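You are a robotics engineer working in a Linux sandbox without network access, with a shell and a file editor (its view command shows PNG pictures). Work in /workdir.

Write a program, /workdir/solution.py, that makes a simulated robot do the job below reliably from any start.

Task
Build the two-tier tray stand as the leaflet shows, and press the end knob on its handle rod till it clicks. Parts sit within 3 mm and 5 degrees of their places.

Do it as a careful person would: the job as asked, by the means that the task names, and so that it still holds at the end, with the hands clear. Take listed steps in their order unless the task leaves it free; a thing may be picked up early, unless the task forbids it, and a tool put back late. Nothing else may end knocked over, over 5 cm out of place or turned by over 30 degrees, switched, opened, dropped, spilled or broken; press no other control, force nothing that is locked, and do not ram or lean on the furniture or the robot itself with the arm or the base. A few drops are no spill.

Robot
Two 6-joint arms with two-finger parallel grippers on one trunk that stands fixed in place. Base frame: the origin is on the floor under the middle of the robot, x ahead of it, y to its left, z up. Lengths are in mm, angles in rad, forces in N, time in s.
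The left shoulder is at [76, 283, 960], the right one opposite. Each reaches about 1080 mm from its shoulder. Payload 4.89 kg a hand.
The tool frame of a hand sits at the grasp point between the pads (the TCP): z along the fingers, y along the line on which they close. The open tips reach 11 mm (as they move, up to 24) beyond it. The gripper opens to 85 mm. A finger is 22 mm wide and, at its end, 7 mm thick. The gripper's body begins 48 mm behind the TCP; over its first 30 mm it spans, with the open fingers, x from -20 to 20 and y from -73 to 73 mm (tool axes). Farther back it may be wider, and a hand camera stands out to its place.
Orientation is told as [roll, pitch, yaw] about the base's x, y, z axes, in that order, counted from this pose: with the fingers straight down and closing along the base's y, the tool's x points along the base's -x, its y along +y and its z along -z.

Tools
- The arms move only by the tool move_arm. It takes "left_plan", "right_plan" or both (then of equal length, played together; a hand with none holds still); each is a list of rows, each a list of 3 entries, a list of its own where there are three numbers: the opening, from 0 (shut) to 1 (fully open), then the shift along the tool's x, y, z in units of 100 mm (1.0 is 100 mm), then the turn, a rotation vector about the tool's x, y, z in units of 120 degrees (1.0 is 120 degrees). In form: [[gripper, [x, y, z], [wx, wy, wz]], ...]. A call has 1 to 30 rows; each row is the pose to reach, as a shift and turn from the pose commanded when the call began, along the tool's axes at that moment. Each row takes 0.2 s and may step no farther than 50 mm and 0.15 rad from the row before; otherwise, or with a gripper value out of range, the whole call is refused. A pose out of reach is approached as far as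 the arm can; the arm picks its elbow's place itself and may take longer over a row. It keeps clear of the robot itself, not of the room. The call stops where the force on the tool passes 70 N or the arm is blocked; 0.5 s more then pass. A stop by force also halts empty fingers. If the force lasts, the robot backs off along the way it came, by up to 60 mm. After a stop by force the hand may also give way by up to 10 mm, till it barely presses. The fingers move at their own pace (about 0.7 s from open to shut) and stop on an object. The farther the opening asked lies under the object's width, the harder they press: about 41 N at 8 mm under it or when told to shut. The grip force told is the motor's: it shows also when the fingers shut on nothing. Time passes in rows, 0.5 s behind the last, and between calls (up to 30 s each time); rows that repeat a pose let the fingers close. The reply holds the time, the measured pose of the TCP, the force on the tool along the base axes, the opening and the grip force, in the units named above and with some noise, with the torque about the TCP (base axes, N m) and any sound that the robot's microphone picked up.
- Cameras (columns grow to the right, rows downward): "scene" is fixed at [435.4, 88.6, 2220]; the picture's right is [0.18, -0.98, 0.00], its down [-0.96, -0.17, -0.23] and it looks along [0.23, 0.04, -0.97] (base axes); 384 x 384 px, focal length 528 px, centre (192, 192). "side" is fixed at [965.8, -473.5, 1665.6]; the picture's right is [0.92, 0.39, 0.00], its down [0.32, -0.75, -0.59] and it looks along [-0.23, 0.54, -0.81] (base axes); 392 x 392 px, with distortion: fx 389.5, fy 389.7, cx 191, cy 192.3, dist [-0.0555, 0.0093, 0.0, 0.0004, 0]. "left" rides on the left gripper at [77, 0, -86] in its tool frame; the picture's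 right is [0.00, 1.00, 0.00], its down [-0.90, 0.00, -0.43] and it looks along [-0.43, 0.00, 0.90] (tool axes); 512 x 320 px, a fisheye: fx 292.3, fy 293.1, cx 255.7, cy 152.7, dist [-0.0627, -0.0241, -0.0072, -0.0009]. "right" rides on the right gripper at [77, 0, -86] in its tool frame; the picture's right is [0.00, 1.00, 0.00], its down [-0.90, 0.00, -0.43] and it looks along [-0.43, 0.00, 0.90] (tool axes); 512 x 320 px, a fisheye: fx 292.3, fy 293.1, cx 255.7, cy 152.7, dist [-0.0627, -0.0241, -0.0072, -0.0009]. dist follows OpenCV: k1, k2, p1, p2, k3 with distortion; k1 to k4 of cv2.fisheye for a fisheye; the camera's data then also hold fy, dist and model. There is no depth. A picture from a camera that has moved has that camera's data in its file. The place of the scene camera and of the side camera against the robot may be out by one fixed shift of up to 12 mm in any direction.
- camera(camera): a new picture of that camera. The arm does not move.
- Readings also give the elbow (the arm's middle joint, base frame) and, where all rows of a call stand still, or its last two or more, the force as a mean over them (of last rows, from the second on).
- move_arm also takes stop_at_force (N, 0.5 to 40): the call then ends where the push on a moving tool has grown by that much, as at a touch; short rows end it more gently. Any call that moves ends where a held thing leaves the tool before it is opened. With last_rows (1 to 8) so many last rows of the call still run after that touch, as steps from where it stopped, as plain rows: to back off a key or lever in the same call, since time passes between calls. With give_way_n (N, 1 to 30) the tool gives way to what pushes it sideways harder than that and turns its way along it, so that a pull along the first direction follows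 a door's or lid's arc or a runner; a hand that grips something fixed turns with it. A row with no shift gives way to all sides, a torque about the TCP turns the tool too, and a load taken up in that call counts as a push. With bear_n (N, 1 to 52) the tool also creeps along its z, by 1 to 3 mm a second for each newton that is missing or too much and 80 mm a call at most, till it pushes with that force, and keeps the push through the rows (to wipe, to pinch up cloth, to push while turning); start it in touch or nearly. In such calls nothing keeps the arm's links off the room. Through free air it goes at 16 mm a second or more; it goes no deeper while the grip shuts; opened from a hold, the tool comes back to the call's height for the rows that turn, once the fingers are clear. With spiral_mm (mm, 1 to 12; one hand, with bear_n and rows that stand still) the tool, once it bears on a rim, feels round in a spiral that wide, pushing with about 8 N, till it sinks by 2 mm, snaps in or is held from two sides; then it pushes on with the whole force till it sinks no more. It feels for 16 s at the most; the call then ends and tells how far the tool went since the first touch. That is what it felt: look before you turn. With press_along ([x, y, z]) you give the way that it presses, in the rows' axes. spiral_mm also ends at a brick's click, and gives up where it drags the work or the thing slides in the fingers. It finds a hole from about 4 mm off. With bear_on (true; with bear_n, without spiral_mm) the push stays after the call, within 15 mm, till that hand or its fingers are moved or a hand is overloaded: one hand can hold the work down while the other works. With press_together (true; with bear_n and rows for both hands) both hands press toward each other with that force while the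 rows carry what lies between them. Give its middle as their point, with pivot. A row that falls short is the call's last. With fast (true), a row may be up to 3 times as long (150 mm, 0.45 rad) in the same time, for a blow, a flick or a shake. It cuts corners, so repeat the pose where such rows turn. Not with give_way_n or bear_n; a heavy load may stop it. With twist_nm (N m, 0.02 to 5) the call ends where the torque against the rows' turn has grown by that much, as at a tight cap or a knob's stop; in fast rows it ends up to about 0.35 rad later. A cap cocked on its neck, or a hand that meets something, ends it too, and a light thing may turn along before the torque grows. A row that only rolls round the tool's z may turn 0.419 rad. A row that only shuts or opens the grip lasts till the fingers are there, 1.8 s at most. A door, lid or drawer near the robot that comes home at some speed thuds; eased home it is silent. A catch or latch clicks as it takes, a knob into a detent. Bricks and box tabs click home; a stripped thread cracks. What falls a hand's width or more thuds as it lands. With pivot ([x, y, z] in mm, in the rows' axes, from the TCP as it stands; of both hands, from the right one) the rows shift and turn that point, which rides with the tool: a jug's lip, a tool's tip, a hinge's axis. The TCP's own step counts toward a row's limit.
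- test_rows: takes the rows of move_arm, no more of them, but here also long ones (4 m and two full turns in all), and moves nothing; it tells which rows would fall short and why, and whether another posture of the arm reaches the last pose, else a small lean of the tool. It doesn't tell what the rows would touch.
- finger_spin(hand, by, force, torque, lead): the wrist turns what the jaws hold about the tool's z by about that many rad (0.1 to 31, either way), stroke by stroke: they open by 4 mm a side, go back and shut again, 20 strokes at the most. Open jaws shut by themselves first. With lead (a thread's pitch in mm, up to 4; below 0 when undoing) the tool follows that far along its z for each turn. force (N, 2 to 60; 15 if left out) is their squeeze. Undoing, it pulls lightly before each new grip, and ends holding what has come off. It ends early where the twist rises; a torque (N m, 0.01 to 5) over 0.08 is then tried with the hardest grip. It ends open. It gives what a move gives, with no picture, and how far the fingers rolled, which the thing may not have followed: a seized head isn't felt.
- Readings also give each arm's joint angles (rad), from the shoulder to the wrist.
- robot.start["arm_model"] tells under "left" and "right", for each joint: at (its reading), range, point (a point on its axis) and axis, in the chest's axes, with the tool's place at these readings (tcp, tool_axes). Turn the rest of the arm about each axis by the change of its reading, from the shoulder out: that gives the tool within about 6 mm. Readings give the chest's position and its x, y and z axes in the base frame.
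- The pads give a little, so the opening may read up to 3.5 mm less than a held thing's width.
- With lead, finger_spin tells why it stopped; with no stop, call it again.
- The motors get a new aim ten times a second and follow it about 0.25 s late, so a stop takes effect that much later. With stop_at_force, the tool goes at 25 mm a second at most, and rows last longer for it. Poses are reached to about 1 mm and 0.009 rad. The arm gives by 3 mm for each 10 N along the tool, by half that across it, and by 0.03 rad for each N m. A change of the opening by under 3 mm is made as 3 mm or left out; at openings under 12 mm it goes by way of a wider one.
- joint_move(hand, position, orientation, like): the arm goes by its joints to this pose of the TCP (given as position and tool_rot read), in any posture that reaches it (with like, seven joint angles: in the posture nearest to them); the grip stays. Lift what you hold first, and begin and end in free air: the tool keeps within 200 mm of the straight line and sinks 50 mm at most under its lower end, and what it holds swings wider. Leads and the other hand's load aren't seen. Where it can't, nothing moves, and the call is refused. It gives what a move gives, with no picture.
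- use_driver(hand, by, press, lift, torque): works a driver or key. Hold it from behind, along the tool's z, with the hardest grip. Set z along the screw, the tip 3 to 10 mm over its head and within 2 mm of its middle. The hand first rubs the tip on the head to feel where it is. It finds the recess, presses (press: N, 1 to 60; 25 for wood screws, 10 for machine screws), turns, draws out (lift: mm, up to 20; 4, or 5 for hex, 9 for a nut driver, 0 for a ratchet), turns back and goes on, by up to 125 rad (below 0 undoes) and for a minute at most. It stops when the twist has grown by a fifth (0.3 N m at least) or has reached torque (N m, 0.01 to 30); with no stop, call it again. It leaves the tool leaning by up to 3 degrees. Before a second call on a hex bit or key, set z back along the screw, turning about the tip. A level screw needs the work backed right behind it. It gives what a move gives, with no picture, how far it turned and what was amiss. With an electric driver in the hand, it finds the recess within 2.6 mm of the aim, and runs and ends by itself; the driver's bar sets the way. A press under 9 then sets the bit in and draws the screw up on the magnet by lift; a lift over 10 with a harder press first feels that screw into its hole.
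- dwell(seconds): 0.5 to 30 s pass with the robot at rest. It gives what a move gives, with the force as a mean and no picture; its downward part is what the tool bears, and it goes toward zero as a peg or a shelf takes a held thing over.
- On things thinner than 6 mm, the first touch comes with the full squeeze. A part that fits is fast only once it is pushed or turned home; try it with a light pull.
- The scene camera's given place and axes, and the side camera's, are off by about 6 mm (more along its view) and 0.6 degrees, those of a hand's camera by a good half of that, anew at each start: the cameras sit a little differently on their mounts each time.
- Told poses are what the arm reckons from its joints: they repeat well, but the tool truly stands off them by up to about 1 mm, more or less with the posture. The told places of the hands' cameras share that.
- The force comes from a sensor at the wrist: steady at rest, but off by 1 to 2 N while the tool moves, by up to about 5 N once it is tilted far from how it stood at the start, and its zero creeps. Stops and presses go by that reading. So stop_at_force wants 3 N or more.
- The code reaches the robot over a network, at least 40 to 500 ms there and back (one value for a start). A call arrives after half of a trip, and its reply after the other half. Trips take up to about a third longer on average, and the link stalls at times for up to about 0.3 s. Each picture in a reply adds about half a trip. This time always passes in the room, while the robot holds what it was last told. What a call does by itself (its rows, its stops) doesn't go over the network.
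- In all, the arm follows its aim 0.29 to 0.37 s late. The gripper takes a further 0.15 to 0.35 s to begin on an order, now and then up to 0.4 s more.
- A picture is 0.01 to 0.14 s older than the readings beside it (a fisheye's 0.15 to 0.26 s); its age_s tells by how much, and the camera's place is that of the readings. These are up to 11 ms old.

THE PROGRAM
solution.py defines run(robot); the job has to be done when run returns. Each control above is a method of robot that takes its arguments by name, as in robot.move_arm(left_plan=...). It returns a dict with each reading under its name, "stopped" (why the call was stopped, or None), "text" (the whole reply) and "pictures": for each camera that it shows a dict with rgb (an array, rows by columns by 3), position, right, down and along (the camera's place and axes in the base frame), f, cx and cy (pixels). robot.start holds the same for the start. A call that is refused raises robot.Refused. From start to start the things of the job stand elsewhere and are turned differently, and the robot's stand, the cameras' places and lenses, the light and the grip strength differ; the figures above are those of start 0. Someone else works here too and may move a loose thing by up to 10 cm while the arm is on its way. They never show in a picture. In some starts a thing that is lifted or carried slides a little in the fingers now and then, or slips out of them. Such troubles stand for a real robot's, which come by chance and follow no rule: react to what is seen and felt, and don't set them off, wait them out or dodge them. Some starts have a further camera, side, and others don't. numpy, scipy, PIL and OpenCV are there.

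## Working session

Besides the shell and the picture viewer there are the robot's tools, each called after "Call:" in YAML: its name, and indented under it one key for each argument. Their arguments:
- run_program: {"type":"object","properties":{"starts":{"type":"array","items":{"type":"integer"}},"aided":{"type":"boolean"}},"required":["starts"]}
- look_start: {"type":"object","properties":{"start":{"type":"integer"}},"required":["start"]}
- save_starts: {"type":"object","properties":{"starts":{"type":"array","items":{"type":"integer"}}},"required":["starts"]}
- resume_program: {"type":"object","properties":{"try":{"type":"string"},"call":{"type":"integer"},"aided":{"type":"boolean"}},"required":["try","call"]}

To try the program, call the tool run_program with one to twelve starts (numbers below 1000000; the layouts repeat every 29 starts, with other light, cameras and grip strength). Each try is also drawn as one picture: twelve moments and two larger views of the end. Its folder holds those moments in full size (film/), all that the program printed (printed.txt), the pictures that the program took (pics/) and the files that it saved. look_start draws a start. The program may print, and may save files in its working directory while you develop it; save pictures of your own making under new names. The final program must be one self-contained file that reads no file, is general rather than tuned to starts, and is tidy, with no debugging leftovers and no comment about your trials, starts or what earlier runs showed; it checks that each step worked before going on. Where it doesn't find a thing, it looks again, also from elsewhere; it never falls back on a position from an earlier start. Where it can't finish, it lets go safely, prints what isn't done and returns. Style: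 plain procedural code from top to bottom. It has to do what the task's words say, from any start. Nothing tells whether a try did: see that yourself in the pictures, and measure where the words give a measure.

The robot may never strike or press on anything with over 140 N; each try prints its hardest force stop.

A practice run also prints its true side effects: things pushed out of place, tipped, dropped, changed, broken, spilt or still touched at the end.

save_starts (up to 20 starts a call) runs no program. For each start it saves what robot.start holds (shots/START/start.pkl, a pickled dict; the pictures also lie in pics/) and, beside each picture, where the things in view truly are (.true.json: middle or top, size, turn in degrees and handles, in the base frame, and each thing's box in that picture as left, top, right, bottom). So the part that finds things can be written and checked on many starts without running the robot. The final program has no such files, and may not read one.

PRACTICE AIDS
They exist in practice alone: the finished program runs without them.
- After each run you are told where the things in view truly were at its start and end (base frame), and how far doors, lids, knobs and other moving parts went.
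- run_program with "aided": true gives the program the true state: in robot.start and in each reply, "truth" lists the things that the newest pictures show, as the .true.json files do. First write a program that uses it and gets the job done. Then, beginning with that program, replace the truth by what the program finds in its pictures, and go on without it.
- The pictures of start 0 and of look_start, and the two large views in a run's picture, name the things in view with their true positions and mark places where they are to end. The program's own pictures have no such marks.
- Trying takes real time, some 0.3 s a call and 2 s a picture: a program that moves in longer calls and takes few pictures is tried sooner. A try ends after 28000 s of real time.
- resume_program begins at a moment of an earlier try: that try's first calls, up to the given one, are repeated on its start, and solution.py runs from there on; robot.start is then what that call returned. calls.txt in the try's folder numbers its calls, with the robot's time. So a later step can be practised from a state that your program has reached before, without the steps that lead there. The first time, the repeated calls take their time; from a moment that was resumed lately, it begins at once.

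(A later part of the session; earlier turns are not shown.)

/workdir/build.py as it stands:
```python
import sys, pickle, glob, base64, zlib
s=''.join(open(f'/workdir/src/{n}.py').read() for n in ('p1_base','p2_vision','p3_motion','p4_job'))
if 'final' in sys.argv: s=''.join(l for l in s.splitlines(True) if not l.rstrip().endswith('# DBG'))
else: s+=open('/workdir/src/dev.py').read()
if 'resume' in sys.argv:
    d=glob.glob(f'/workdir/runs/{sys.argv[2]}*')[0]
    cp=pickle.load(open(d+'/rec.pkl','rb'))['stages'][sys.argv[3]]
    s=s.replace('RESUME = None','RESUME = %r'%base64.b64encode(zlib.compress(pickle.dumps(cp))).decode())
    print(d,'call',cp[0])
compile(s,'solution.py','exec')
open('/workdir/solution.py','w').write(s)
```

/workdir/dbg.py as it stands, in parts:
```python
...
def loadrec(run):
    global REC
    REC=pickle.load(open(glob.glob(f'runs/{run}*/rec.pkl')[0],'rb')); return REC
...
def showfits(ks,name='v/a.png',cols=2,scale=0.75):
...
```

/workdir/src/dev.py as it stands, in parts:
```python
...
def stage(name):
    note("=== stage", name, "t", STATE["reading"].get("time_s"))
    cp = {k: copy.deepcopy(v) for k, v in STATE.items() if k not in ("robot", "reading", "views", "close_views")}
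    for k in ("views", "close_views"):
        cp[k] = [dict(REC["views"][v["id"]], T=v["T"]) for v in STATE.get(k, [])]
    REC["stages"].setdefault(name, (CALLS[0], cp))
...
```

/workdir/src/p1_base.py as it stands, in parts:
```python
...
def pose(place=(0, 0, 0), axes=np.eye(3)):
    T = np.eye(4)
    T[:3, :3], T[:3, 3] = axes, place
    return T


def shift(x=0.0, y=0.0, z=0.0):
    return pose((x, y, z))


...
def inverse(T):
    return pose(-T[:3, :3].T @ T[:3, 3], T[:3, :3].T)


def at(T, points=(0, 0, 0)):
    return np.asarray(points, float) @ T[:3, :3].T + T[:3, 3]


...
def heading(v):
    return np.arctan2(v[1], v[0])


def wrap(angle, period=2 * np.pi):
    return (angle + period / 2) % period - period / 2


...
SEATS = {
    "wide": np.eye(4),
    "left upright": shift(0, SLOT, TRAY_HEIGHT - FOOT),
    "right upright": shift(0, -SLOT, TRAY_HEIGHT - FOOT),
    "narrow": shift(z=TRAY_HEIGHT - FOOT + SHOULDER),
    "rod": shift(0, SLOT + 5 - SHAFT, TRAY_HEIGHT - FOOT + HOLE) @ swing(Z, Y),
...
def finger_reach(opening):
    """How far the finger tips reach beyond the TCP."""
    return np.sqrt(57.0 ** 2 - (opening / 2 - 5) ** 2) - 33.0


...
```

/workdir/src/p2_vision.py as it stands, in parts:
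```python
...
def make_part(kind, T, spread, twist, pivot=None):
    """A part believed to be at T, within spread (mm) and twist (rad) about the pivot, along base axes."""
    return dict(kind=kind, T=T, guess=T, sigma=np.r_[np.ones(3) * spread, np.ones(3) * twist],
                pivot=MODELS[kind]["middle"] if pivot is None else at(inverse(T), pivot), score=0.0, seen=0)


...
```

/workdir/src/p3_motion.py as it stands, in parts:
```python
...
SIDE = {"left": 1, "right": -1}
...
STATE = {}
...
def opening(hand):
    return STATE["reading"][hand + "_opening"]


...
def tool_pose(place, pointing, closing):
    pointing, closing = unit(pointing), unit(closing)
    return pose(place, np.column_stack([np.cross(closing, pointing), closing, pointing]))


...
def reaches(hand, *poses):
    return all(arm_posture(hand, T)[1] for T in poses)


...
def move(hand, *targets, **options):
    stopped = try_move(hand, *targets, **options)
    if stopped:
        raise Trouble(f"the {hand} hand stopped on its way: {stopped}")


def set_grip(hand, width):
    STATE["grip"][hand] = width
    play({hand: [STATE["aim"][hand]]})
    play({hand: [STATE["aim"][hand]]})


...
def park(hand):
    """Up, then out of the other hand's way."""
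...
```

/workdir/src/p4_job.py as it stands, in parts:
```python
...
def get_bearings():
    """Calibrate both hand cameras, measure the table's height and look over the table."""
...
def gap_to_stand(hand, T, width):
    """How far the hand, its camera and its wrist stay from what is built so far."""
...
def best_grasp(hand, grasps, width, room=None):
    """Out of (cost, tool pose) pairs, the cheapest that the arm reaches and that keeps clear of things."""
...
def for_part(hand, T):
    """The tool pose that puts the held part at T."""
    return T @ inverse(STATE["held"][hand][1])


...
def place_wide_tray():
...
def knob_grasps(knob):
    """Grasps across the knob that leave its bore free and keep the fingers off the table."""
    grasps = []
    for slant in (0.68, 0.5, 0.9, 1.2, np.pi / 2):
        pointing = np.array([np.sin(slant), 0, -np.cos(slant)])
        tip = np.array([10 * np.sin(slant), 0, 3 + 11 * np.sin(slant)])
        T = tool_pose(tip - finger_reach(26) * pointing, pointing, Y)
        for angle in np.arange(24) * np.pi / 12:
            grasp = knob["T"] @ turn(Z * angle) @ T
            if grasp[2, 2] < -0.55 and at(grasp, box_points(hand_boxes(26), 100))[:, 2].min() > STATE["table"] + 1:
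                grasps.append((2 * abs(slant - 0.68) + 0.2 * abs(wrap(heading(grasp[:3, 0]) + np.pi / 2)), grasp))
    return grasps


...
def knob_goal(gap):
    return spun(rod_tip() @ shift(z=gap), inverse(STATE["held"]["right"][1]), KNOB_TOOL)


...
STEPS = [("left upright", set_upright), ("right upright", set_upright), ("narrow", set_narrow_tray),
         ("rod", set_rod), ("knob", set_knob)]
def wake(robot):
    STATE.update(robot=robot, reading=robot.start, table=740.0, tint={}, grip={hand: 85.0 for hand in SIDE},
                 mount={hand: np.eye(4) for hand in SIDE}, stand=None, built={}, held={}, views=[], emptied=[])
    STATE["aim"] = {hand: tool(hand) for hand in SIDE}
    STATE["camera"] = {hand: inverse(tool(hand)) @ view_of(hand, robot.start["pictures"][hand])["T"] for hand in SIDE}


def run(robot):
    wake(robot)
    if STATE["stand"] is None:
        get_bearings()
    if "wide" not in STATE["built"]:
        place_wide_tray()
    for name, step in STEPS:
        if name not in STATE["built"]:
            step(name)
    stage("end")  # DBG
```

```bash
cd /workdir && python3 - <<'EOF'
p='/workdir/src/p4_job.py'; s=open(p).read()
s=s.replace("T = tool_pose(tip - finger_reach(26) * pointing, pointing, Y)","T = tool_pose(tip - finger_reach(26) * pointing, pointing, -Y)")
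s=s.replace("0.2 * abs(wrap(heading(grasp[:3, 0]) + np.pi / 2))","0.2 * abs(wrap(heading(grasp[:3, 0]) - np.pi / 2))")
open(p,'w').write(s)
EOF
python3 build.py && python3 - <<'EOF'
exec(''.join(open(f'/workdir/src/{n}.py').read() for n in ('p1_base','p2_vision','p3_motion','p4_job')))
np.set_printoptions(suppress=True,precision=2)
note=print
STATE.update(table=740.,stand=shift(840,100,740),built={k:SEATS[k] for k in list(SEATS)[:5]},held={})
cam=pose((77,0,-86),np.column_stack([(0,1,0),(-0.9,0,-0.43),(-0.43,0,0.9)])); STATE['camera']={'left':cam,'right':cam}
for p in ((631,56),(755,294),(723,217),(951,-100),(700,-469)):
    knob=make_part('knob',shift(*p,740),1,0.01)
    try: g=best_grasp('right',knob_grasps(knob),42)
    except Trouble as e: print(p,e); continue
    STATE['held']['right']=('knob',inverse(g)@knob['T'])
    for b in (40,-13):
        T=for_part('right',knob_goal(b)); print('  ',at(T),T[:3,2],T[:3,0],reaches('right',T),gap_to_stand('right',T,26), at(T@cam))
EOF
```

```text
  grasp right 0.0 [array([631.  ,  47.55, 768.14]), array([ 0.  ,  0.63, -0.78]), array([0.  , 0.78, 0.63])]
   [ 837.05 -117.64  953.92] [ 0.22  0.78 -0.59] [ 0.27 -0.63 -0.73] True 44.851123115114866 [ 839.07 -232.93  948.48]
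   [837.05 -64.64 953.92] [ 0.22  0.78 -0.59] [ 0.27 -0.63 -0.73] True 3.9999999999579714 [ 839.07 -179.93  948.48]
  grasp right 0.8808523193114216 [array([744.48, 294.  , 766.18]), array([ 0.78,  0.  , -0.62]), array([0.62, 0.  , 0.78])]
   [ 836.33 -115.68  955.86] [ 0.27  0.62 -0.73] [ 0.22 -0.78 -0.58] True 44.90073873736794 [ 829.52 -229.46  974.14]
   [836.33 -62.68 955.86] [ 0.27  0.62 -0.73] [ 0.22 -0.78 -0.58] True 3.999999999949125 [ 829.52 -176.46  974.14]
  grasp right 1.489659116885583 [array([714.55, 217.  , 768.14]), array([ 0.63,  0.  , -0.78]), array([0.78, 0.  , 0.63])]
   [ 837.05 -117.64  953.92] [ 0.22  0.78 -0.59] [ 0.27 -0.63 -0.73] True 44.85112311511495 [ 839.07 -232.93  948.48]
   [837.05 -64.64 953.92] [ 0.22  0.78 -0.59] [ 0.27 -0.63 -0.73] True 3.9999999999580353 [ 839.07 -179.93  948.48]
  grasp right 0.05235987755982983 [array([ 948.81, -108.16,  768.14]), array([ 0.16,  0.61, -0.78]), array([0.2 , 0.75, 0.63])]
   [ 837.05 -117.64  953.92] [ 0.22  0.78 -0.59] [ 0.27 -0.63 -0.73] True 44.85112311511485 [ 839.07 -232.93  948.48]
   [837.05 -64.64 953.92] [ 0.22  0.78 -0.59] [ 0.27 -0.63 -0.73] True 3.9999999999579643 [ 839.07 -179.93  948.48]
  grasp right 0.0 [array([ 700.  , -477.45,  768.14]), array([ 0.  ,  0.63, -0.78]), array([0.  , 0.78, 0.63])]
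   [ 837.05 -117.64  953.92] [ 0.22  0.78 -0.59] [ 0.27 -0.63 -0.73] True 44.85112311511482 [ 839.07 -232.93  948.48]
   [837.05 -64.64 953.92] [ 0.22  0.78 -0.59] [ 0.27 -0.63 -0.73] True 3.9999999999579003 [ 839.07 -179.93  948.48]
```

Call:
run_program:
  starts: [0]
  aided: true

```text
start 0: the program ran to its end; ended at 250 s after 147 calls; force stops 0; side effects: none; picture: runs/008_start0/film.png
truly, at the start (base frame, mm): wide pine tray middle [851.0, 130.0, 758.0], turned 66.0 degrees; narrow pine tray middle [819.0, 474.0, 758.0], turned 46.0 degrees; pine upright middle [795.0, -192.0, 761.0], turned 146.0 degrees; pine upright middle [745.0, -267.0, 761.0], turned 146.0 degrees; handle rod middle [681.0, 159.0, 764.0], turned -180.0 degrees; end knob middle [631.0, 56.0, 751.0], turned 78.0 degrees; batten rest middle [776.0, -233.0, 748.0], turned -124.0 degrees; rod rest middle [680.0, 165.0, 752.0], turned -90.0 degrees
truly, at the end (base frame, mm): wide pine tray middle [841.0, 101.0, 758.0], turned 90.0 degrees; narrow pine tray middle [820.0, 474.0, 758.0], turned 46.0 degrees; pine upright middle [841.0, -30.0, 855.0], turned -90.0 degrees; pine upright middle [841.0, 232.0, 855.0], turned -90.0 degrees; handle rod middle [681.0, 159.0, 764.0], turned -180.0 degrees; end knob middle [631.0, 56.0, 751.0], turned 78.0 degrees; rod rest middle [680.0, 165.0, 752.0], turned -90.0 degrees; batten rest middle [776.0, -233.0, 748.0], turned -124.0 degrees
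^^^^^^^^^^^^^^^^^^^^^^^^^^^^^^^^^^
  File "solution.py", line 621, in move
    raise Trouble(f"the {hand} hand stopped on its way: {stopped}")
<run_path>.Trouble: the left hand stopped on its way: stopped in row 9 (left hand): the held thing left the tool; the commanded pose is now the measured one
```

```bash
cd /workdir && grep -v candidate runs/008_start0/log.txt | cut -c1-260 | tail -75; tail -12 runs/008_start0/calls.txt
```

```text
48/f24 carry wide 59.32
50/f24   push left 4 went [0.2, -0.1, -2.8] [-0.1, 0.7, -0.6] None
55/f25   again wide [840.78, 99.64, 758.27] 0.97 511.85
55/f25 === stage fetch left upright t 96.70
56/f29   grasp right 0.00 ([710.99, -244.97, 773.06] [-0.0, 0.0, -1.0] [-0.83, 0.56, 0.0])
58/f30   again upright [744.18, -266.09, 762.86] 0.90 215.54
60/f31   again upright [743.64, -265.66, 762.66] 0.93 168.15
60/f32   again upright [743.72, -265.72, 763.07] 0.89 383.97
64/f32 gripped upright 45.80 [0.7, 0.2, -0.1] [0.18, -0.5, -0.46]
68/f33   in hand right upright change [-2.55, 0.41, 1.36] [-0.0047, 0.0053, -0.0034] 0.81 91.11
71/f34   in hand right upright change [1.23, -1.35, 0.82] [-0.0095, -0.0119, -0.0038] 0.93 124.21
74/f34 handover 10.10 [5.2, -0.8, -2.9] [-1.1, 2.2, -0.5]
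78/f34 === stage insert left upright t 136.30
82/f35   measured [840.39, 99.91, 740.26] -0.08 ((0.98 377.96) (0.82 225.93))
82/f36     parts wide:(0.98 377 [-0.0004, 0.0002, -0.0002])
82/f36   in hand left upright change [-0.48, -0.03, -0.91] [0.0016, 0.0068, -0.0034] 0.83 225.93
82/f36   line up [1.04, 0.06, -6.85] [0.0039, -0.0038, -0.0038]
83/f36   settled [0.38, 0.19, 0.09] [0.0032, 0.0042, -0.0025]
86/f37   measured [840.05, 100.1, 740.2] -0.03 ((0.97 365.05) (0.87 225.41))
86/f38     parts wide:(0.97 365 [-0.0004, 0.0002, -0.0003])
86/f38   in hand left upright change [-0.07, -0.02, -0.17] [-0.0014, 0.0008, -0.0003] 0.87 225.41
86/f38   line up [0.14, 0.3, -0.24] [0.0024, 0.004, -0.0033]
87/f38   settled [0.14, 0.3, -0.24] [0.0024, 0.004, -0.0033]
88/f38   push left 17 went [0.5, 0.3, -17.3] [1.1, -2.1, -2.7] None
89/f38   push left 25.20 went [0.5, -0.1, -22.6] [1.5, -2.9, 1.6] None
95/f39   measured [840.06, 99.76, 740.24] -0.01 ((0.96 435.94) (0.84 323.55))
95/f40     parts wide:(0.97 435 [0.0, -0.0004, -0.0003])
95/f40 seated left upright [0.22, 0.53, 0.6] [-0.0003, -0.0009, 0.0003]
95/f40 === stage fetch right upright t 158.40
96/f44   grasp right 0.00 ([761.4, -169.49, 775.51] [-0.0, -0.0, -1.0] [-0.83, 0.56, 0.0])
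99/f45   again upright [793.58, -190.98, 763.74] 0.90 215.56
101/f46   again upright [793.95, -191.22, 763.23] 0.94 166.50
101/f47   again upright [793.76, -191.09, 763.48] 0.93 382.09
105/f47 gripped upright 45.80 [0.2, 0.0, -0.6] [0.48, -0.37, -0.65]
109/f48   in hand right upright change [-2.4, 0.35, 1.59] [-0.003, 0.003, -0.0059] 0.85 90.03
112/f49   in hand right upright change [0.67, -0.21, 0.48] [0.0037, -0.0094, -0.0134] 0.96 125.18
115/f49 handover 10.10 [2.9, -1.6, -3.2] [0.1, 3.6, -0.8]
119/f49 === stage insert right upright t 201.90
123/f50   measured [839.71, 99.86, 740.16] 0.04 ((0.93 519.22) (0.83 224.89))
123/f51     parts wide:(0.93 484 [0.0005, -0.0006, -0.0004]) left upright:(0.80 34 [-0.04, 0.11, 0.0])
123/f51   in hand left upright change [-0.44, 0.19, 0.04] [-0.0016, 0.0171, -0.0043] 0.83 224.90
123/f51   line up [1.2, -0.06, -6.19] [0.0071, -0.0158, -0.0048]
124/f51   settled [-0.35, 0.37, 0.18] [0.0043, 0.0022, 0.0044]
127/f52   measured [839.35, 100.05, 740.0] -0.01 ((0.92 496.87) (0.87 225.32))
127/f53     parts wide:(0.92 471 [-0.0001, -0.0001, -0.0007]) left upright:(0.77 24 [-0.0106, 0.0413, -0.0])
127/f53   in hand left upright change [-0.09, 0.28, 0.2] [-0.0052, 0.0029, -0.0031] 0.87 225.32
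127/f53   line up [-0.74, -0.04, -0.16] [0.0028, -0.0013, -0.002]
128/f53   settled [0.36, 0.16, 0.04] [0.0028, -0.0013, -0.002]
129/f53   push left 17 went [0.4, 0.2, -16.4] [1.2, -1.4, -2.0] None
130/f53   push left 26.10 went [0.4, -0.2, -23.4] [1.2, -1.3, 3.3] None
136/f54   measured [839.21, 100.1, 739.87] 0.08 ((0.91 660.17) (0.84 322.32))
136/f55     parts wide:(0.90 531 [0.0006, -0.0014, 0.0001]) left upright:(0.93 128 [-0.01, 0.33, -0.02])
136/f55 seated right upright [0.42, -0.01, 0.51] [0.0009, -0.0035, -0.001]
136/f55 === stage fetch narrow t 222.40
138/f59   grasp left 7.51 ([779.03, 512.26, 775.7] [-0.0, 0.0, -1.0] [-0.7, -0.72, -0.0])
140/f60   again narrow [819.02, 473.03, 758.26] 0.97 314.72
142/f61   again narrow [819.05, 473.01, 758.29] 0.90 224.68
142/f62   again narrow [819.01, 472.96, 758.25] 0.96 539.46
146/f62 gripped narrow 8.80 [0.2, 0.4, 0.3] [-0.13, 0.27, -0.03]
147/f62   ! move_arm stopped in row 9 (left hand): the held thing left the tool; the commanded pose is now the measured one (heard: thud stopped in row 9 (left hand): the held thing left the tool; the commanded pose is now the measured one)
147/f62 Traceback (most recent call last):
  File "solution.py", line 1462, in run
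    try: _run(_Link(robot))
         ~~~~^^^^^^^^^^^^^^
  File "solution.py", line 1402, in run
    step(name)
    ~~~~^^^^^^
  File "solution.py", line 1214, in set_narrow_tray
    move("left", at_height(STATE["aim"]["left"], high[2, 3]), high, pace=25, rest=1)
    ~~~~^^^^^^^^^^^^^^^^^^^^^^^^^^^^^^^^^^^^^^^^^^^^^^^^^^^^^^^^^^^^^^^^^^^^^^^^^^^^
  File "solution.py", line 621, in move
    raise Trouble(f"the {hand} hand stopped on its way: {stopped}")
<run_path>.Trouble: the left hand stopped on its way: stopped in row 9 (left hand): the held thing left the tool; the commanded pose is now the measured one

147/f62 done 249.60 real 173.16 cpu 28.97
136 222.6 s camera
137 227.6 s move_arm
138 231.4 s move_arm
139 240.8 s move_arm
140 240.8 s camera
141 242.2 s move_arm
142 242.2 s camera
143 243.3 s move_arm
144 245.2 s move_arm
145 246.6 s move_arm
146 247.5 s move_arm
147 249.6 s move_arm
```

View /workdir/runs/008_start0/film.png

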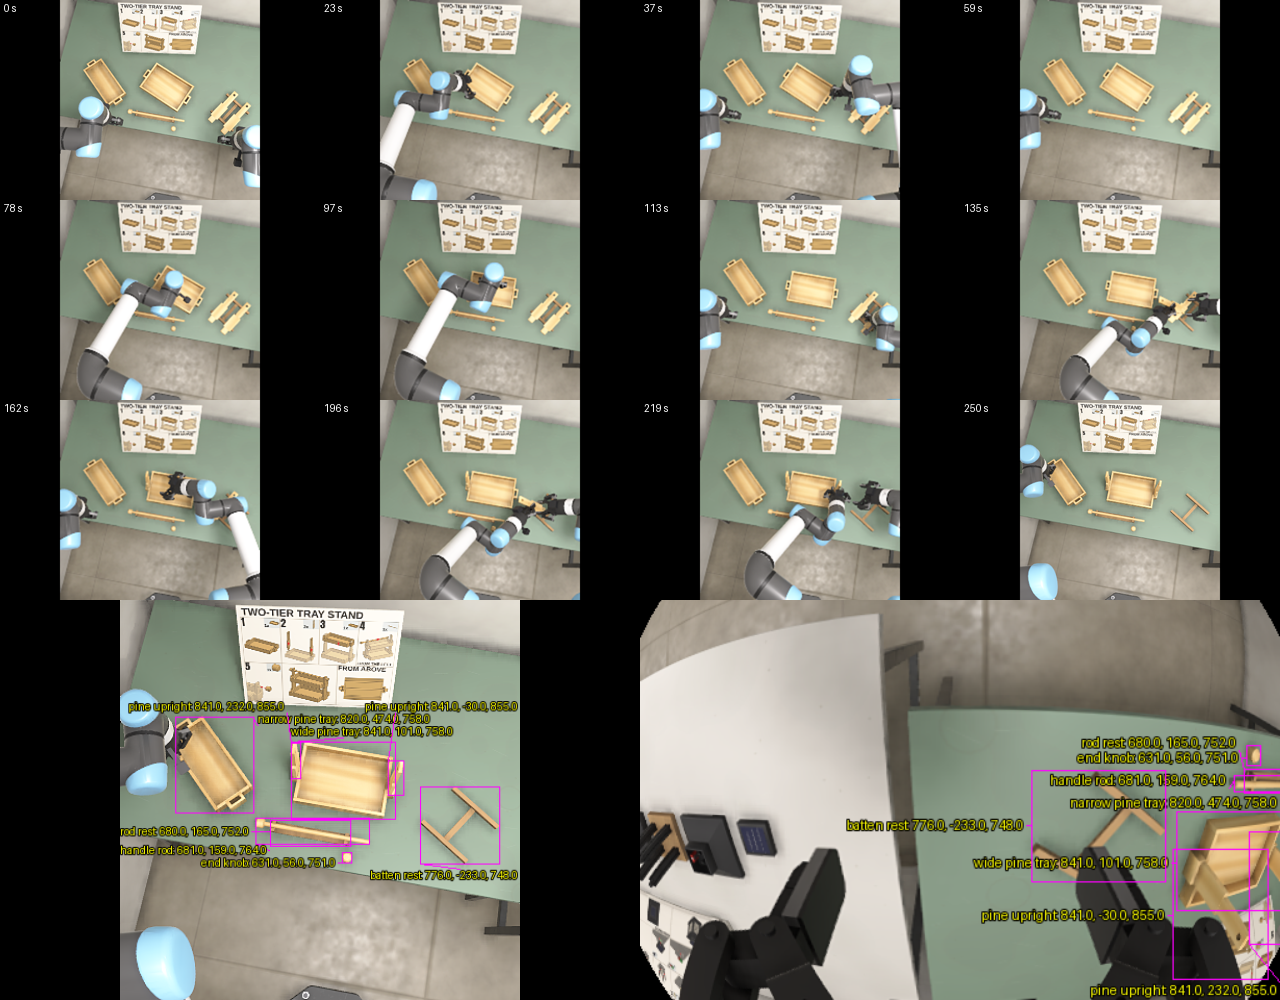

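```bash
cd /workdir && python3 - <<'EOF'
p='/workdir/src/p4_job.py'; s=open(p).read()
s=s[:s.index('def run(robot):')]+'''def recover():
    """Bring the hands clear after a step went wrong; a part that is still held stays in its hand."""
    STATE["views"] = []
    for hand in SIDE:
        if opening(hand) < 3:
            STATE["held"].pop(hand, None)
        if hand not in STATE["held"]:
            set_grip(hand, min(85, opening(hand) + 20))
            move(hand, STATE["aim"][hand] @ shift(z=-40), pace=15)
            park(hand)


def run(robot):
    wake(robot)
    if STATE["stand"] is None:
        get_bearings()
    if "wide" not in STATE["built"]:
        place_wide_tray()
    for name, step in STEPS:
        for attempt in range(2):
            if name not in STATE["built"]:
                try:
                    step(name)
                except Trouble as trouble:
                    note("TROUBLE", name, trouble)  # DBG
                    stage("trouble")  # DBG
                    if STATE["held"] and all(opening(hand) > 3 for hand in STATE["held"]):
                        raise
                    recover()
    stage("end")  # DBG
'''
open(p,'w').write(s)
EOF
python3 build.py resume 008 "fetch narrow"
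```

```text
/workdir/runs/008_start0 call 136
```

Call:
resume_program:
  try: "runs/008_start0"
  call: 136
  aided: true

```text
start 0: the program ran to its end; ended at 566 s after 214 calls; force stops 0; side effects: none; picture: runs/009_start0/film.png
truly, at the start (base frame, mm): wide pine tray middle [851.0, 130.0, 758.0], turned 66.0 degrees; narrow pine tray middle [819.0, 474.0, 758.0], turned 46.0 degrees; pine upright middle [795.0, -192.0, 761.0], turned 146.0 degrees; pine upright middle [745.0, -267.0, 761.0], turned 146.0 degrees; handle rod middle [681.0, 159.0, 764.0], turned -180.0 degrees; end knob middle [631.0, 56.0, 751.0], turned 78.0 degrees; batten rest middle [776.0, -233.0, 748.0], turned -124.0 degrees; rod rest middle [680.0, 165.0, 752.0], turned -90.0 degrees
truly, at the end (base frame, mm): wide pine tray middle [841.0, 101.0, 758.0], turned 90.0 degrees; narrow pine tray middle [841.0, 102.0, 883.0], turned 90.0 degrees; pine upright middle [841.0, -29.0, 855.0], turned -90.0 degrees; pine upright middle [841.0, 232.0, 855.0], turned -90.0 degrees; handle rod middle [840.0, 106.0, 945.0], turned 0.0 degrees; end knob middle [840.0, -50.0, 944.0], turned 6.0 degrees; batten rest middle [776.0, -233.0, 748.0], turned -124.0 degrees; rod rest middle [680.0, 165.0, 752.0], turned -90.0 degrees
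```

```bash
cd /workdir && cat runs/009_start0/log.txt | cut -c1-250
```

```text
136/f-1 === stage fetch narrow t 222.60
138/f0   candidate narrow [818.8, 473.58, 758.62] 0.66 0.88 1090.47
138/f1   candidate narrow [873.62, 120.22, 758.2] 0.46 0.53 992.35
138/f2   candidate narrow [848.02, 503.91, 759.07] 0.45 0.50 1047.83
138/f3   candidate narrow [827.45, 140.0, 757.87] 0.42 0.65 1247.39
138/f3   grasp left 7.51 ([779.03, 512.26, 775.7] [-0.0, 0.0, -1.0] [-0.7, -0.72, -0.0])
140/f4   again narrow [819.06, 473.06, 758.57] 0.95 314.56
142/f5   again narrow [819.04, 473.08, 758.25] 0.86 225.48
142/f6   again narrow [818.96, 472.99, 758.44] 0.92 539.06
146/f6 gripped narrow 8.80 [-0.4, 0.5, 1.0] [-0.22, 0.21, -0.0]
147/f6   ! move_arm stopped in row 9 (left hand): the held thing left the tool; the commanded pose is now the measured one (heard: thud stopped in row 9 (left hand): the held thing left the tool; the commanded pose is now the measured one)
147/f6 TROUBLE narrow the left hand stopped on its way: stopped in row 9 (left hand): the held thing left the tool; the commanded pose is now the measured one
147/f6 === stage trouble t 250.50
155/f6 === stage fetch narrow t 260.80
169/f7   candidate narrow [817.35, 472.69, 758.8] 0.66 0.89 1049.45
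169/f8   candidate narrow [864.3, 100.42, 759.47] 0.50 0.50 909.76
169/f9   candidate narrow [858.9, 517.79, 759.11] 0.46 0.40 964.84
169/f10   candidate narrow [814.57, 99.95, 758.61] 0.41 0.68 1194.53
169/f10   grasp left 7.49 ([776.72, 510.47, 775.88] [-0.0, 0.0, -1.0] [-0.68, -0.73, -0.0])
171/f11   again narrow [817.32, 472.29, 758.47] 0.97 314.98
173/f12   again narrow [817.44, 472.17, 758.36] 0.94 224.98
173/f13   again narrow [817.26, 472.12, 758.45] 0.97 539.03
177/f13 gripped narrow 8.80 [0.0, 0.9, 0.7] [-0.18, -0.21, 0.08]
178/f13 === stage insert narrow t 305.90
179/f14   in hand left narrow change [-0.0, -0.02, -0.41] [-0.0455, 0.002, 0.0004] 0.83 144.15
185/f15   measured [839.34, 100.14, 740.33] 0.15 ((0.88 673.00) (0.87 657.15))
185/f16     parts wide:(0.92 172 [0.002, -0.0007, -0.0032]) left upright:(0.89 239 [0.2, 0.89, 0.05]) right upright:(0.84 266 [0.1, -0.15, 0.01])
185/f16   in hand left narrow change [-2.08, 0.24, 3.96] [0.0424, 0.006, -0.0002] 0.86 657.76
185/f16   line up [-0.52, -1.89, -3.33] [0.0038, 0.0367, 0.0023]
186/f16   settled [-0.46, 0.23, 0.24] [0.0008, -0.0023, 0.003]
191/f17   measured [839.55, 100.63, 739.76] 0.23 ((0.89 668.19) (0.87 730.93))
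191/f18     parts wide:(0.90 171 [0.0016, -0.0005, -0.0014]) left upright:(0.88 232 [0.24, 1.21, 0.04]) right upright:(0.86 266 [0.12, 0.04, -0.03])
191/f18   in hand left narrow change [-0.8, 0.14, 1.07] [0.009, 0.0001, -0.0018] 0.87 731.14
191/f18   line up [-0.49, 0.22, 0.0] [0.0009, 0.0067, 0.0019]
192/f18   settled [-0.22, 0.11, -0.31] [0.0008, -0.0003, 0.0018]
193/f18   push left 16 went [-0.2, -0.5, -16.8] [0.3, 0.7, -1.8] None
194/f18   push left 92.70 went [0.1, 0.5, -91.4] [0.7, 0.6, 1.5] None
200/f19   measured [839.43, 100.66, 738.57] 0.44 ((0.87 462.49) (0.84 639.94))
200/f20     parts wide:(0.91 253 [0.002, 0.0029, -0.0037]) left upright:(0.80 82 [-0.09, 0.32, -0.01]) right upright:(0.76 127 [0.01, -0.36, 0.0])
200/f20 seated narrow [0.93, -0.44, 1.43] [0.0018, -0.0141, -0.0023]
200/f20 === stage fetch rod t 340.00
202/f21   candidate rod [679.79, 156.66, 757.69] 0.55 0.90 628.15
202/f22   candidate rod [679.72, 88.91, 758.41] 0.43 0.67 655.25
202/f23   candidate rod [679.65, 223.19, 759.07] 0.42 0.67 587.49
202/f23   grasp left 0.00 ([679.63, 301.65, 770.72] [-0.0, 0.0, -1.0] [-0.0, 1.0, 0.0])
204/f24   again rod [681.38, 156.39, 759.16] 0.90 153.39
206/f25   again rod [681.28, 156.41, 760.99] 0.85 113.40
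206/f26   again rod [681.35, 156.7, 760.9] 0.90 265.03
210/f26 gripped rod 25.50 [0.4, 0.9, 0.9] [-0.52, -0.25, -0.06]
212/f26 === stage insert rod t 369.80
217/f27   measured [840.02, 99.75, 739.76] -0.07 ((0.79 908.89) (0.79 407.88))
217/f28     parts wide:(0.66 25 [-0.0, 0.0006, 0.0004]) left upright:(0.67 162 [-0.15, 0.64, -0.04]) right upright:(0.88 69 [-0.0, -0.12, -0.0]) narrow:(0.87 646 [0.33, -0.42, 0.04])
217/f28   in hand left rod change [0.52, -0.63, -1.81] [0.0015, 0.0395, 0.0012] 0.79 407.92
217/f28   line up [-2.59, -19.32, 9.2] [-0.0328, -0.0016, -0.0226]
219/f28   settled [0.09, -0.15, -0.32] [-0.0008, -0.003, 0.0015]
224/f29   measured [840.0, 99.68, 739.96] -0.12 ((0.81 906.33) (0.84 418.86))
224/f30     parts wide:(0.69 31 [-0.0002, 0.0006, 0.0001]) left upright:(0.71 161 [-0.24, 0.71, -0.04]) right upright:(0.90 68 [-0.0119, 0.0729, -0.0108]) narrow:(0.88 639 [0.29, -0.33, 0.07])
224/f30   in hand left rod change [0.43, -0.01, -0.83] [0.0001, 0.0007, 0.0008] 0.84 420.73
224/f30   line up [0.72, -0.48, -0.52] [-0.0021, -0.003, 0.0015]
229/f30   settled [-0.58, 0.42, 0.08] [-0.0021, -0.003, 0.0015]
230/f30   push left 15 went [-0.2, -14.7, -0.3] [1.5, -0.3, -1.4] None
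233/f31   measured [839.27, 99.28, 740.4] -0.23 ((0.68 360.40) (0.89 225.16))
233/f32     parts wide:(0.68 12 [-0.0004, 0.0004, -0.0009]) left upright:(0.65 81 [-0.04, 1.04, -0.01]) right upright:(0.46 4 [0.02, 0.13, -0.0]) narrow:(0.74 262 [-0.01, -0.31, 0.04])
233/f32   in hand left rod change [-0.36, -0.1, -0.7] [0.0002, 0.0052, -0.0007] 0.90 225.08
233/f32 threaded left 8.13 [1.2, -3.12, 200.86]
235/f32   ! move_arm None (left hand out of reach, approached as far as the arm can: row 16 (row 16: the arm would meet the other arm; short by 7.0 mm and 0.0 rad))
235/f32   push left 242.87 went [0.2, -220.2, -0.4] [0.6, -0.8, -1.2] fell short
235/f32 === stage second hole t 403.60
240/f33   measured [839.32, 99.98, 740.38] -0.28 ((0.86 1208.99) (0.85 384.11))
240/f34     parts wide:(0.92 181 [0.0008, -0.0041, -0.0027]) left upright:(0.77 145 [-0.07, 0.7, -0.08]) right upright:(0.80 155 [-0.37, 0.26, -0.08]) narrow:(0.86 711 [0.28, 0.05, 0.13])
240/f34   in hand left rod change [0.38, 0.1, -0.08] [-0.0002, -0.0007, -0.0003] 0.85 384.00
240/f34   line up [-2.45, -25.75, 1.24] [-0.0022, -0.0021, -0.0055]
244/f34   settled [0.51, -0.19, -0.56] [0.0008, -0.0012, 0.0035]
249/f35   measured [839.27, 100.04, 740.25] -0.16 ((0.88 1271.85) (0.86 420.86))
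249/f36     parts wide:(0.94 215 [-0.0005, -0.0039, -0.0031]) left upright:(0.86 166 [-0.09, 0.7, -0.07]) right upright:(0.81 154 [-0.35, 0.18, -0.07]) narrow:(0.87 716 [0.33, -0.02, 0.16])
249/f36   in hand left rod change [-0.05, -0.09, -0.13] [0.0001, 0.0008, -0.0016] 0.86 420.46
249/f36   line up [0.49, 0.1, -0.73] [0.0002, -0.0012, 0.0031]
251/f36   settled [0.39, 0.21, -0.23] [0.0022, -0.0013, 0.0031]
252/f36   push left 15 went [0.3, -15.1, 0.3] [1.5, -0.3, -1.8] None
255/f37   measured [839.02, 98.8, 740.25] 0.06 ((0.76 803.05) (0.91 215.03))
255/f38     parts wide:(0.94 219 [0.0027, 0.0017, -0.0022]) left upright:(0.84 126 [-0.1, -0.07, -0.01]) right upright:(0.82 76 [-0.11, -1.93, -0.04]) narrow:(0.72 382 [0.04, -0.3, 0.06])
255/f38   in hand left rod change [1.12, -0.22, 1.27] [0.0002, -0.0033, -0.0004] 0.91 212.90
255/f38 threaded right 5.17 [0.64, 1.71, 202.13]
256/f38   push left 18.83 went [-0.8, -18.8, 0.0] [1.1, -0.2, -1.1] None
262/f39   measured [839.9, 99.22, 740.02] -0.03 ((0.84 1083.98) (0.87 311.54))
262/f40     parts wide:(0.89 270 [-0.0091, 0.0047, -0.0021]) left upright:(0.81 159 [-0.17, 0.73, -0.26]) right upright:(0.77 95 [-0.04, -0.38, -0.01]) narrow:(0.86 543 [0.57, -0.16, 0.16])
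262/f40 seated rod [0.05, 0.4, -0.29] [-0.0022, 0.0007, -0.0014]
262/f40 === stage fetch knob t 434.70
264/f41   candidate knob [630.89, 55.43, 751.75] 0.80 0.63 85.94
264/f42   candidate knob [680.69, 295.16, 752.14] 0.64 0.55 83.87
264/f43   candidate knob [870.76, -215.95, 751.99] 0.57 0.33 71.98
264/f44   candidate knob [763.66, -144.21, 751.88] 0.56 0.27 112.73
264/f44   grasp right 0.00 ([630.89, 46.99, 768.39] [0.0, 0.63, -0.78] [-0.0, 0.78, 0.63])
266/f45   again knob [629.79, 56.29, 751.86] 0.85 31.20
268/f46   again knob [629.92, 56.12, 752.19] 0.86 31.20
268/f47   again knob [629.84, 56.21, 752.28] 0.92 62.40
272/f47 gripped knob 25.20 [1.9, 2.4, -0.5] [1.22, 0.46, -0.66]
276/f47 === stage press knob t 471.10
282/f48   measured [840.24, 99.75, 739.89] -0.15 ((0.90 979.87) (0.57 89.06))
282/f49     parts wide:(0.97 208 [0.0031, -0.0053, 0.0014]) left upright:(0.00 0 [0.0, 0.0, -0.0]) right upright:(0.81 238 [-0.03, 0.41, -0.06]) narrow:(0.91 523 [-0.26, 0.21, 0.14]) rod:(0.94 285 [-0.31, 0.78, 0.2])
282/f49   in hand right knob change [-0.43, 0.42, -0.65] [0.0069, -0.0186, 0.0061] 0.57 88.89
282/f49   line up [0.72, 1.99, -4.04] [-0.0253, -0.0103, 0.0049]
284/f49   settled [-0.46, 0.32, -0.56] [-0.0007, 0.0034, -0.0023]
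289/f50   measured [840.52, 99.7, 739.81] -0.24 ((0.92 971.40) (0.58 88.73))
289/f51     parts wide:(0.97 218 [0.0036, -0.0053, -0.0003]) left upright:(0.00 0 [0.0, 0.0, -0.0]) right upright:(0.85 246 [-0.08, 0.46, -0.05]) narrow:(0.94 510 [-0.34, 0.32, 0.07]) rod:(0.92 282 [-0.19, 0.92, 0.5])
289/f51   in hand right knob change [0.01, 0.4, 0.22] [0.0059, -0.0008, 0.0056] 0.59 88.78
289/f51   line up [0.06, 0.27, -0.66] [-0.0042, -0.0062, 0.005]
291/f51   settled [-0.03, 0.26, -0.31] [-0.0053, 0.0011, 0.0031]
293/f51 === stage backed t 493.00
296/f51   push right 21.06 went [-0.6, 21.4, -0.6] [-0.2, 1.7, -1.6] None
297/f51 press 0 [-1.1, 0.22, 1.86] [0.6, 2.2, -1.9] [0.9, -0.9, -0.7] [834.3, 270.8, 954.6]
298/f51 press 1 [-0.5, 0.83, -0.24] [0.6, 2.5, -2.5] [0.9, -1.6, -0.9] [834.3, 270.8, 954.7]
299/f51 press 2 [-0.6, 0.93, -1.24] [0.4, 2.7, -2.0] [0.6, -1.0, -1.0] [834.3, 270.8, 954.7]
300/f51 press 3 [-0.94, 0.68, -2.82] [1.5, 2.1, -1.8] [0.8, 0.0, -1.0] [834.3, 271.0, 954.6]
301/f51 press 4 [-0.28, 0.83, -4.24] [0.7, 2.6, -1.8] [0.6, -0.8, -1.2] [834.3, 270.7, 954.7]
302/f51 press 5 [-0.61, 0.58, -6.03] [0.6, 2.7, -1.9] [0.7, -0.5, -1.4] [834.3, 270.8, 954.6]
303/f51 press 6 [-0.61, 0.58, -6.93] [1.0, 3.0, -2.0] [0.8, -0.7, -1.1] [834.3, 270.8, 954.6]
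304/f51 press 7 [-0.91, 0.48, -9.03] [1.0, 2.3, -2.4] [0.9, -0.8, -1.1] [834.3, 270.8, 954.6]
305/f51 press 8 [-1.11, 1.48, -9.92] [1.3, 2.4, -3.0] [0.8, -0.5, -1.3] [834.3, 270.8, 954.6]
306/f51 press 9 [-0.95, 1.28, -11.62] [0.7, -0.2, -2.7] [0.6, 1.3, -1.4] [834.3, 271.1, 954.7]
307/f51 press 10 [-0.95, 1.38, -12.02] [1.1, -1.3, -2.9] [1.1, 2.7, -1.1] [834.2, 271.7, 954.6]
308/f51 press 11 [-0.42, 1.25, -12.51] [0.2, -2.3, -3.3] [0.6, 3.9, -1.0] [834.3, 272.2, 954.7]
309/f51 press 12 [-0.18, 1.3, -13.49] [0.7, -3.8, -2.6] [0.9, 5.9, -1.3] [834.3, 273.0, 954.6]
310/f51 press 13 [-0.23, 1.3, -13.99] [0.7, -5.1, -3.0] [1.0, 6.8, -1.0] [834.4, 273.5, 954.6]
311/f51 press 14 [-0.98, 1.68, -14.89] [1.4, -7.3, -2.7] [0.8, 8.7, -1.5] [834.6, 274.0, 954.8]
312/f51 press 15 [-0.11, 1.43, -15.97] [0.0, -9.5, -2.8] [1.0, 11.3, -1.3] [834.6, 275.2, 954.7]
320/f52   measured [840.05, 102.03, 739.71] 0.22 ((0.78 624.35) (0.65 39.81))
320/f53     parts wide:(0.82 80 [-0.0104, -0.002, -0.0058]) left upright:(0.68 69 [-0.08, 0.29, -0.0]) right upright:(0.69 105 [0.06, 0.42, 0.0]) narrow:(0.80 351 [0.69, 0.8, -0.03]) rod:(0.77 130 [0.19, 0.57, 0.52])
320/f53 seated knob [0.3, -0.81, 3.42] [0.0009, -0.0041, -0.0015]
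320/f53 TROUBLE knob the knob does not sit in its place
320/f53 === stage trouble t 521.70
328/f53 === stage fetch knob t 536.10
342/f54   candidate knob [682.41, 66.77, 751.91] 0.57 0.44 117.13
342/f55   candidate knob [871.47, -215.38, 751.97] 0.56 0.31 73.30
342/f56   candidate knob [796.92, -329.55, 751.98] 0.56 0.21 85.60
342/f57   candidate knob [677.37, 261.26, 751.6] 0.56 0.43 92.47
342/f57 TROUBLE knob no knob is to be seen
342/f57 === stage trouble t 553.80
350/f57 === stage end t 565.80
350/f57 done 565.80 real 321.94 cpu 31.55
```

View /workdir/runs/009_start0/film.png

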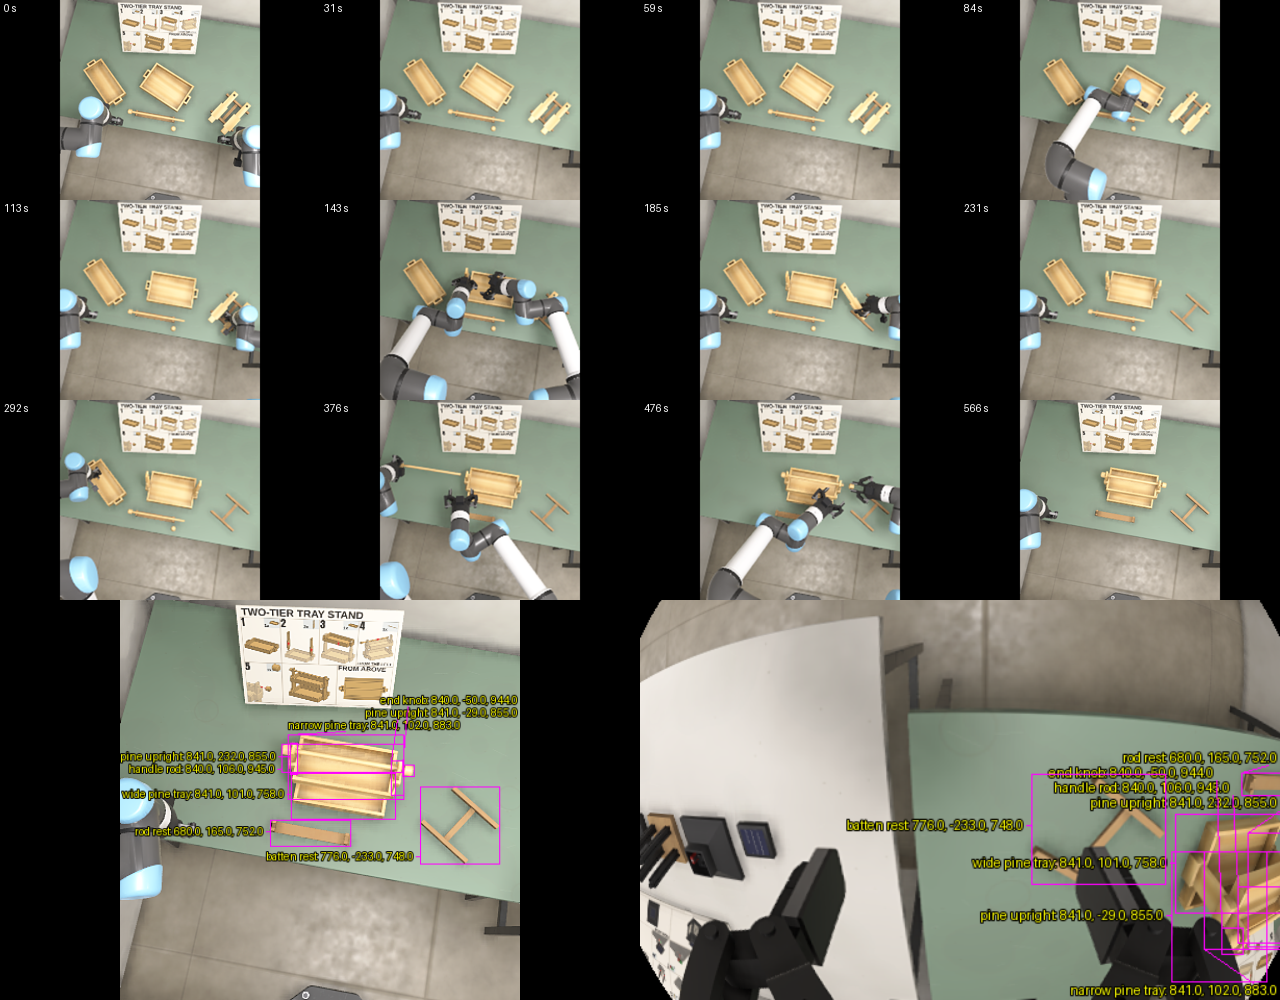

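```bash
cd /workdir && python3 - <<'EOF'
exec(open('dbg.py').read())
loadrec('009')
showfits([30,36,38,51],cols=3,scale=0.62)
EOF
```

```text
(no output)
```

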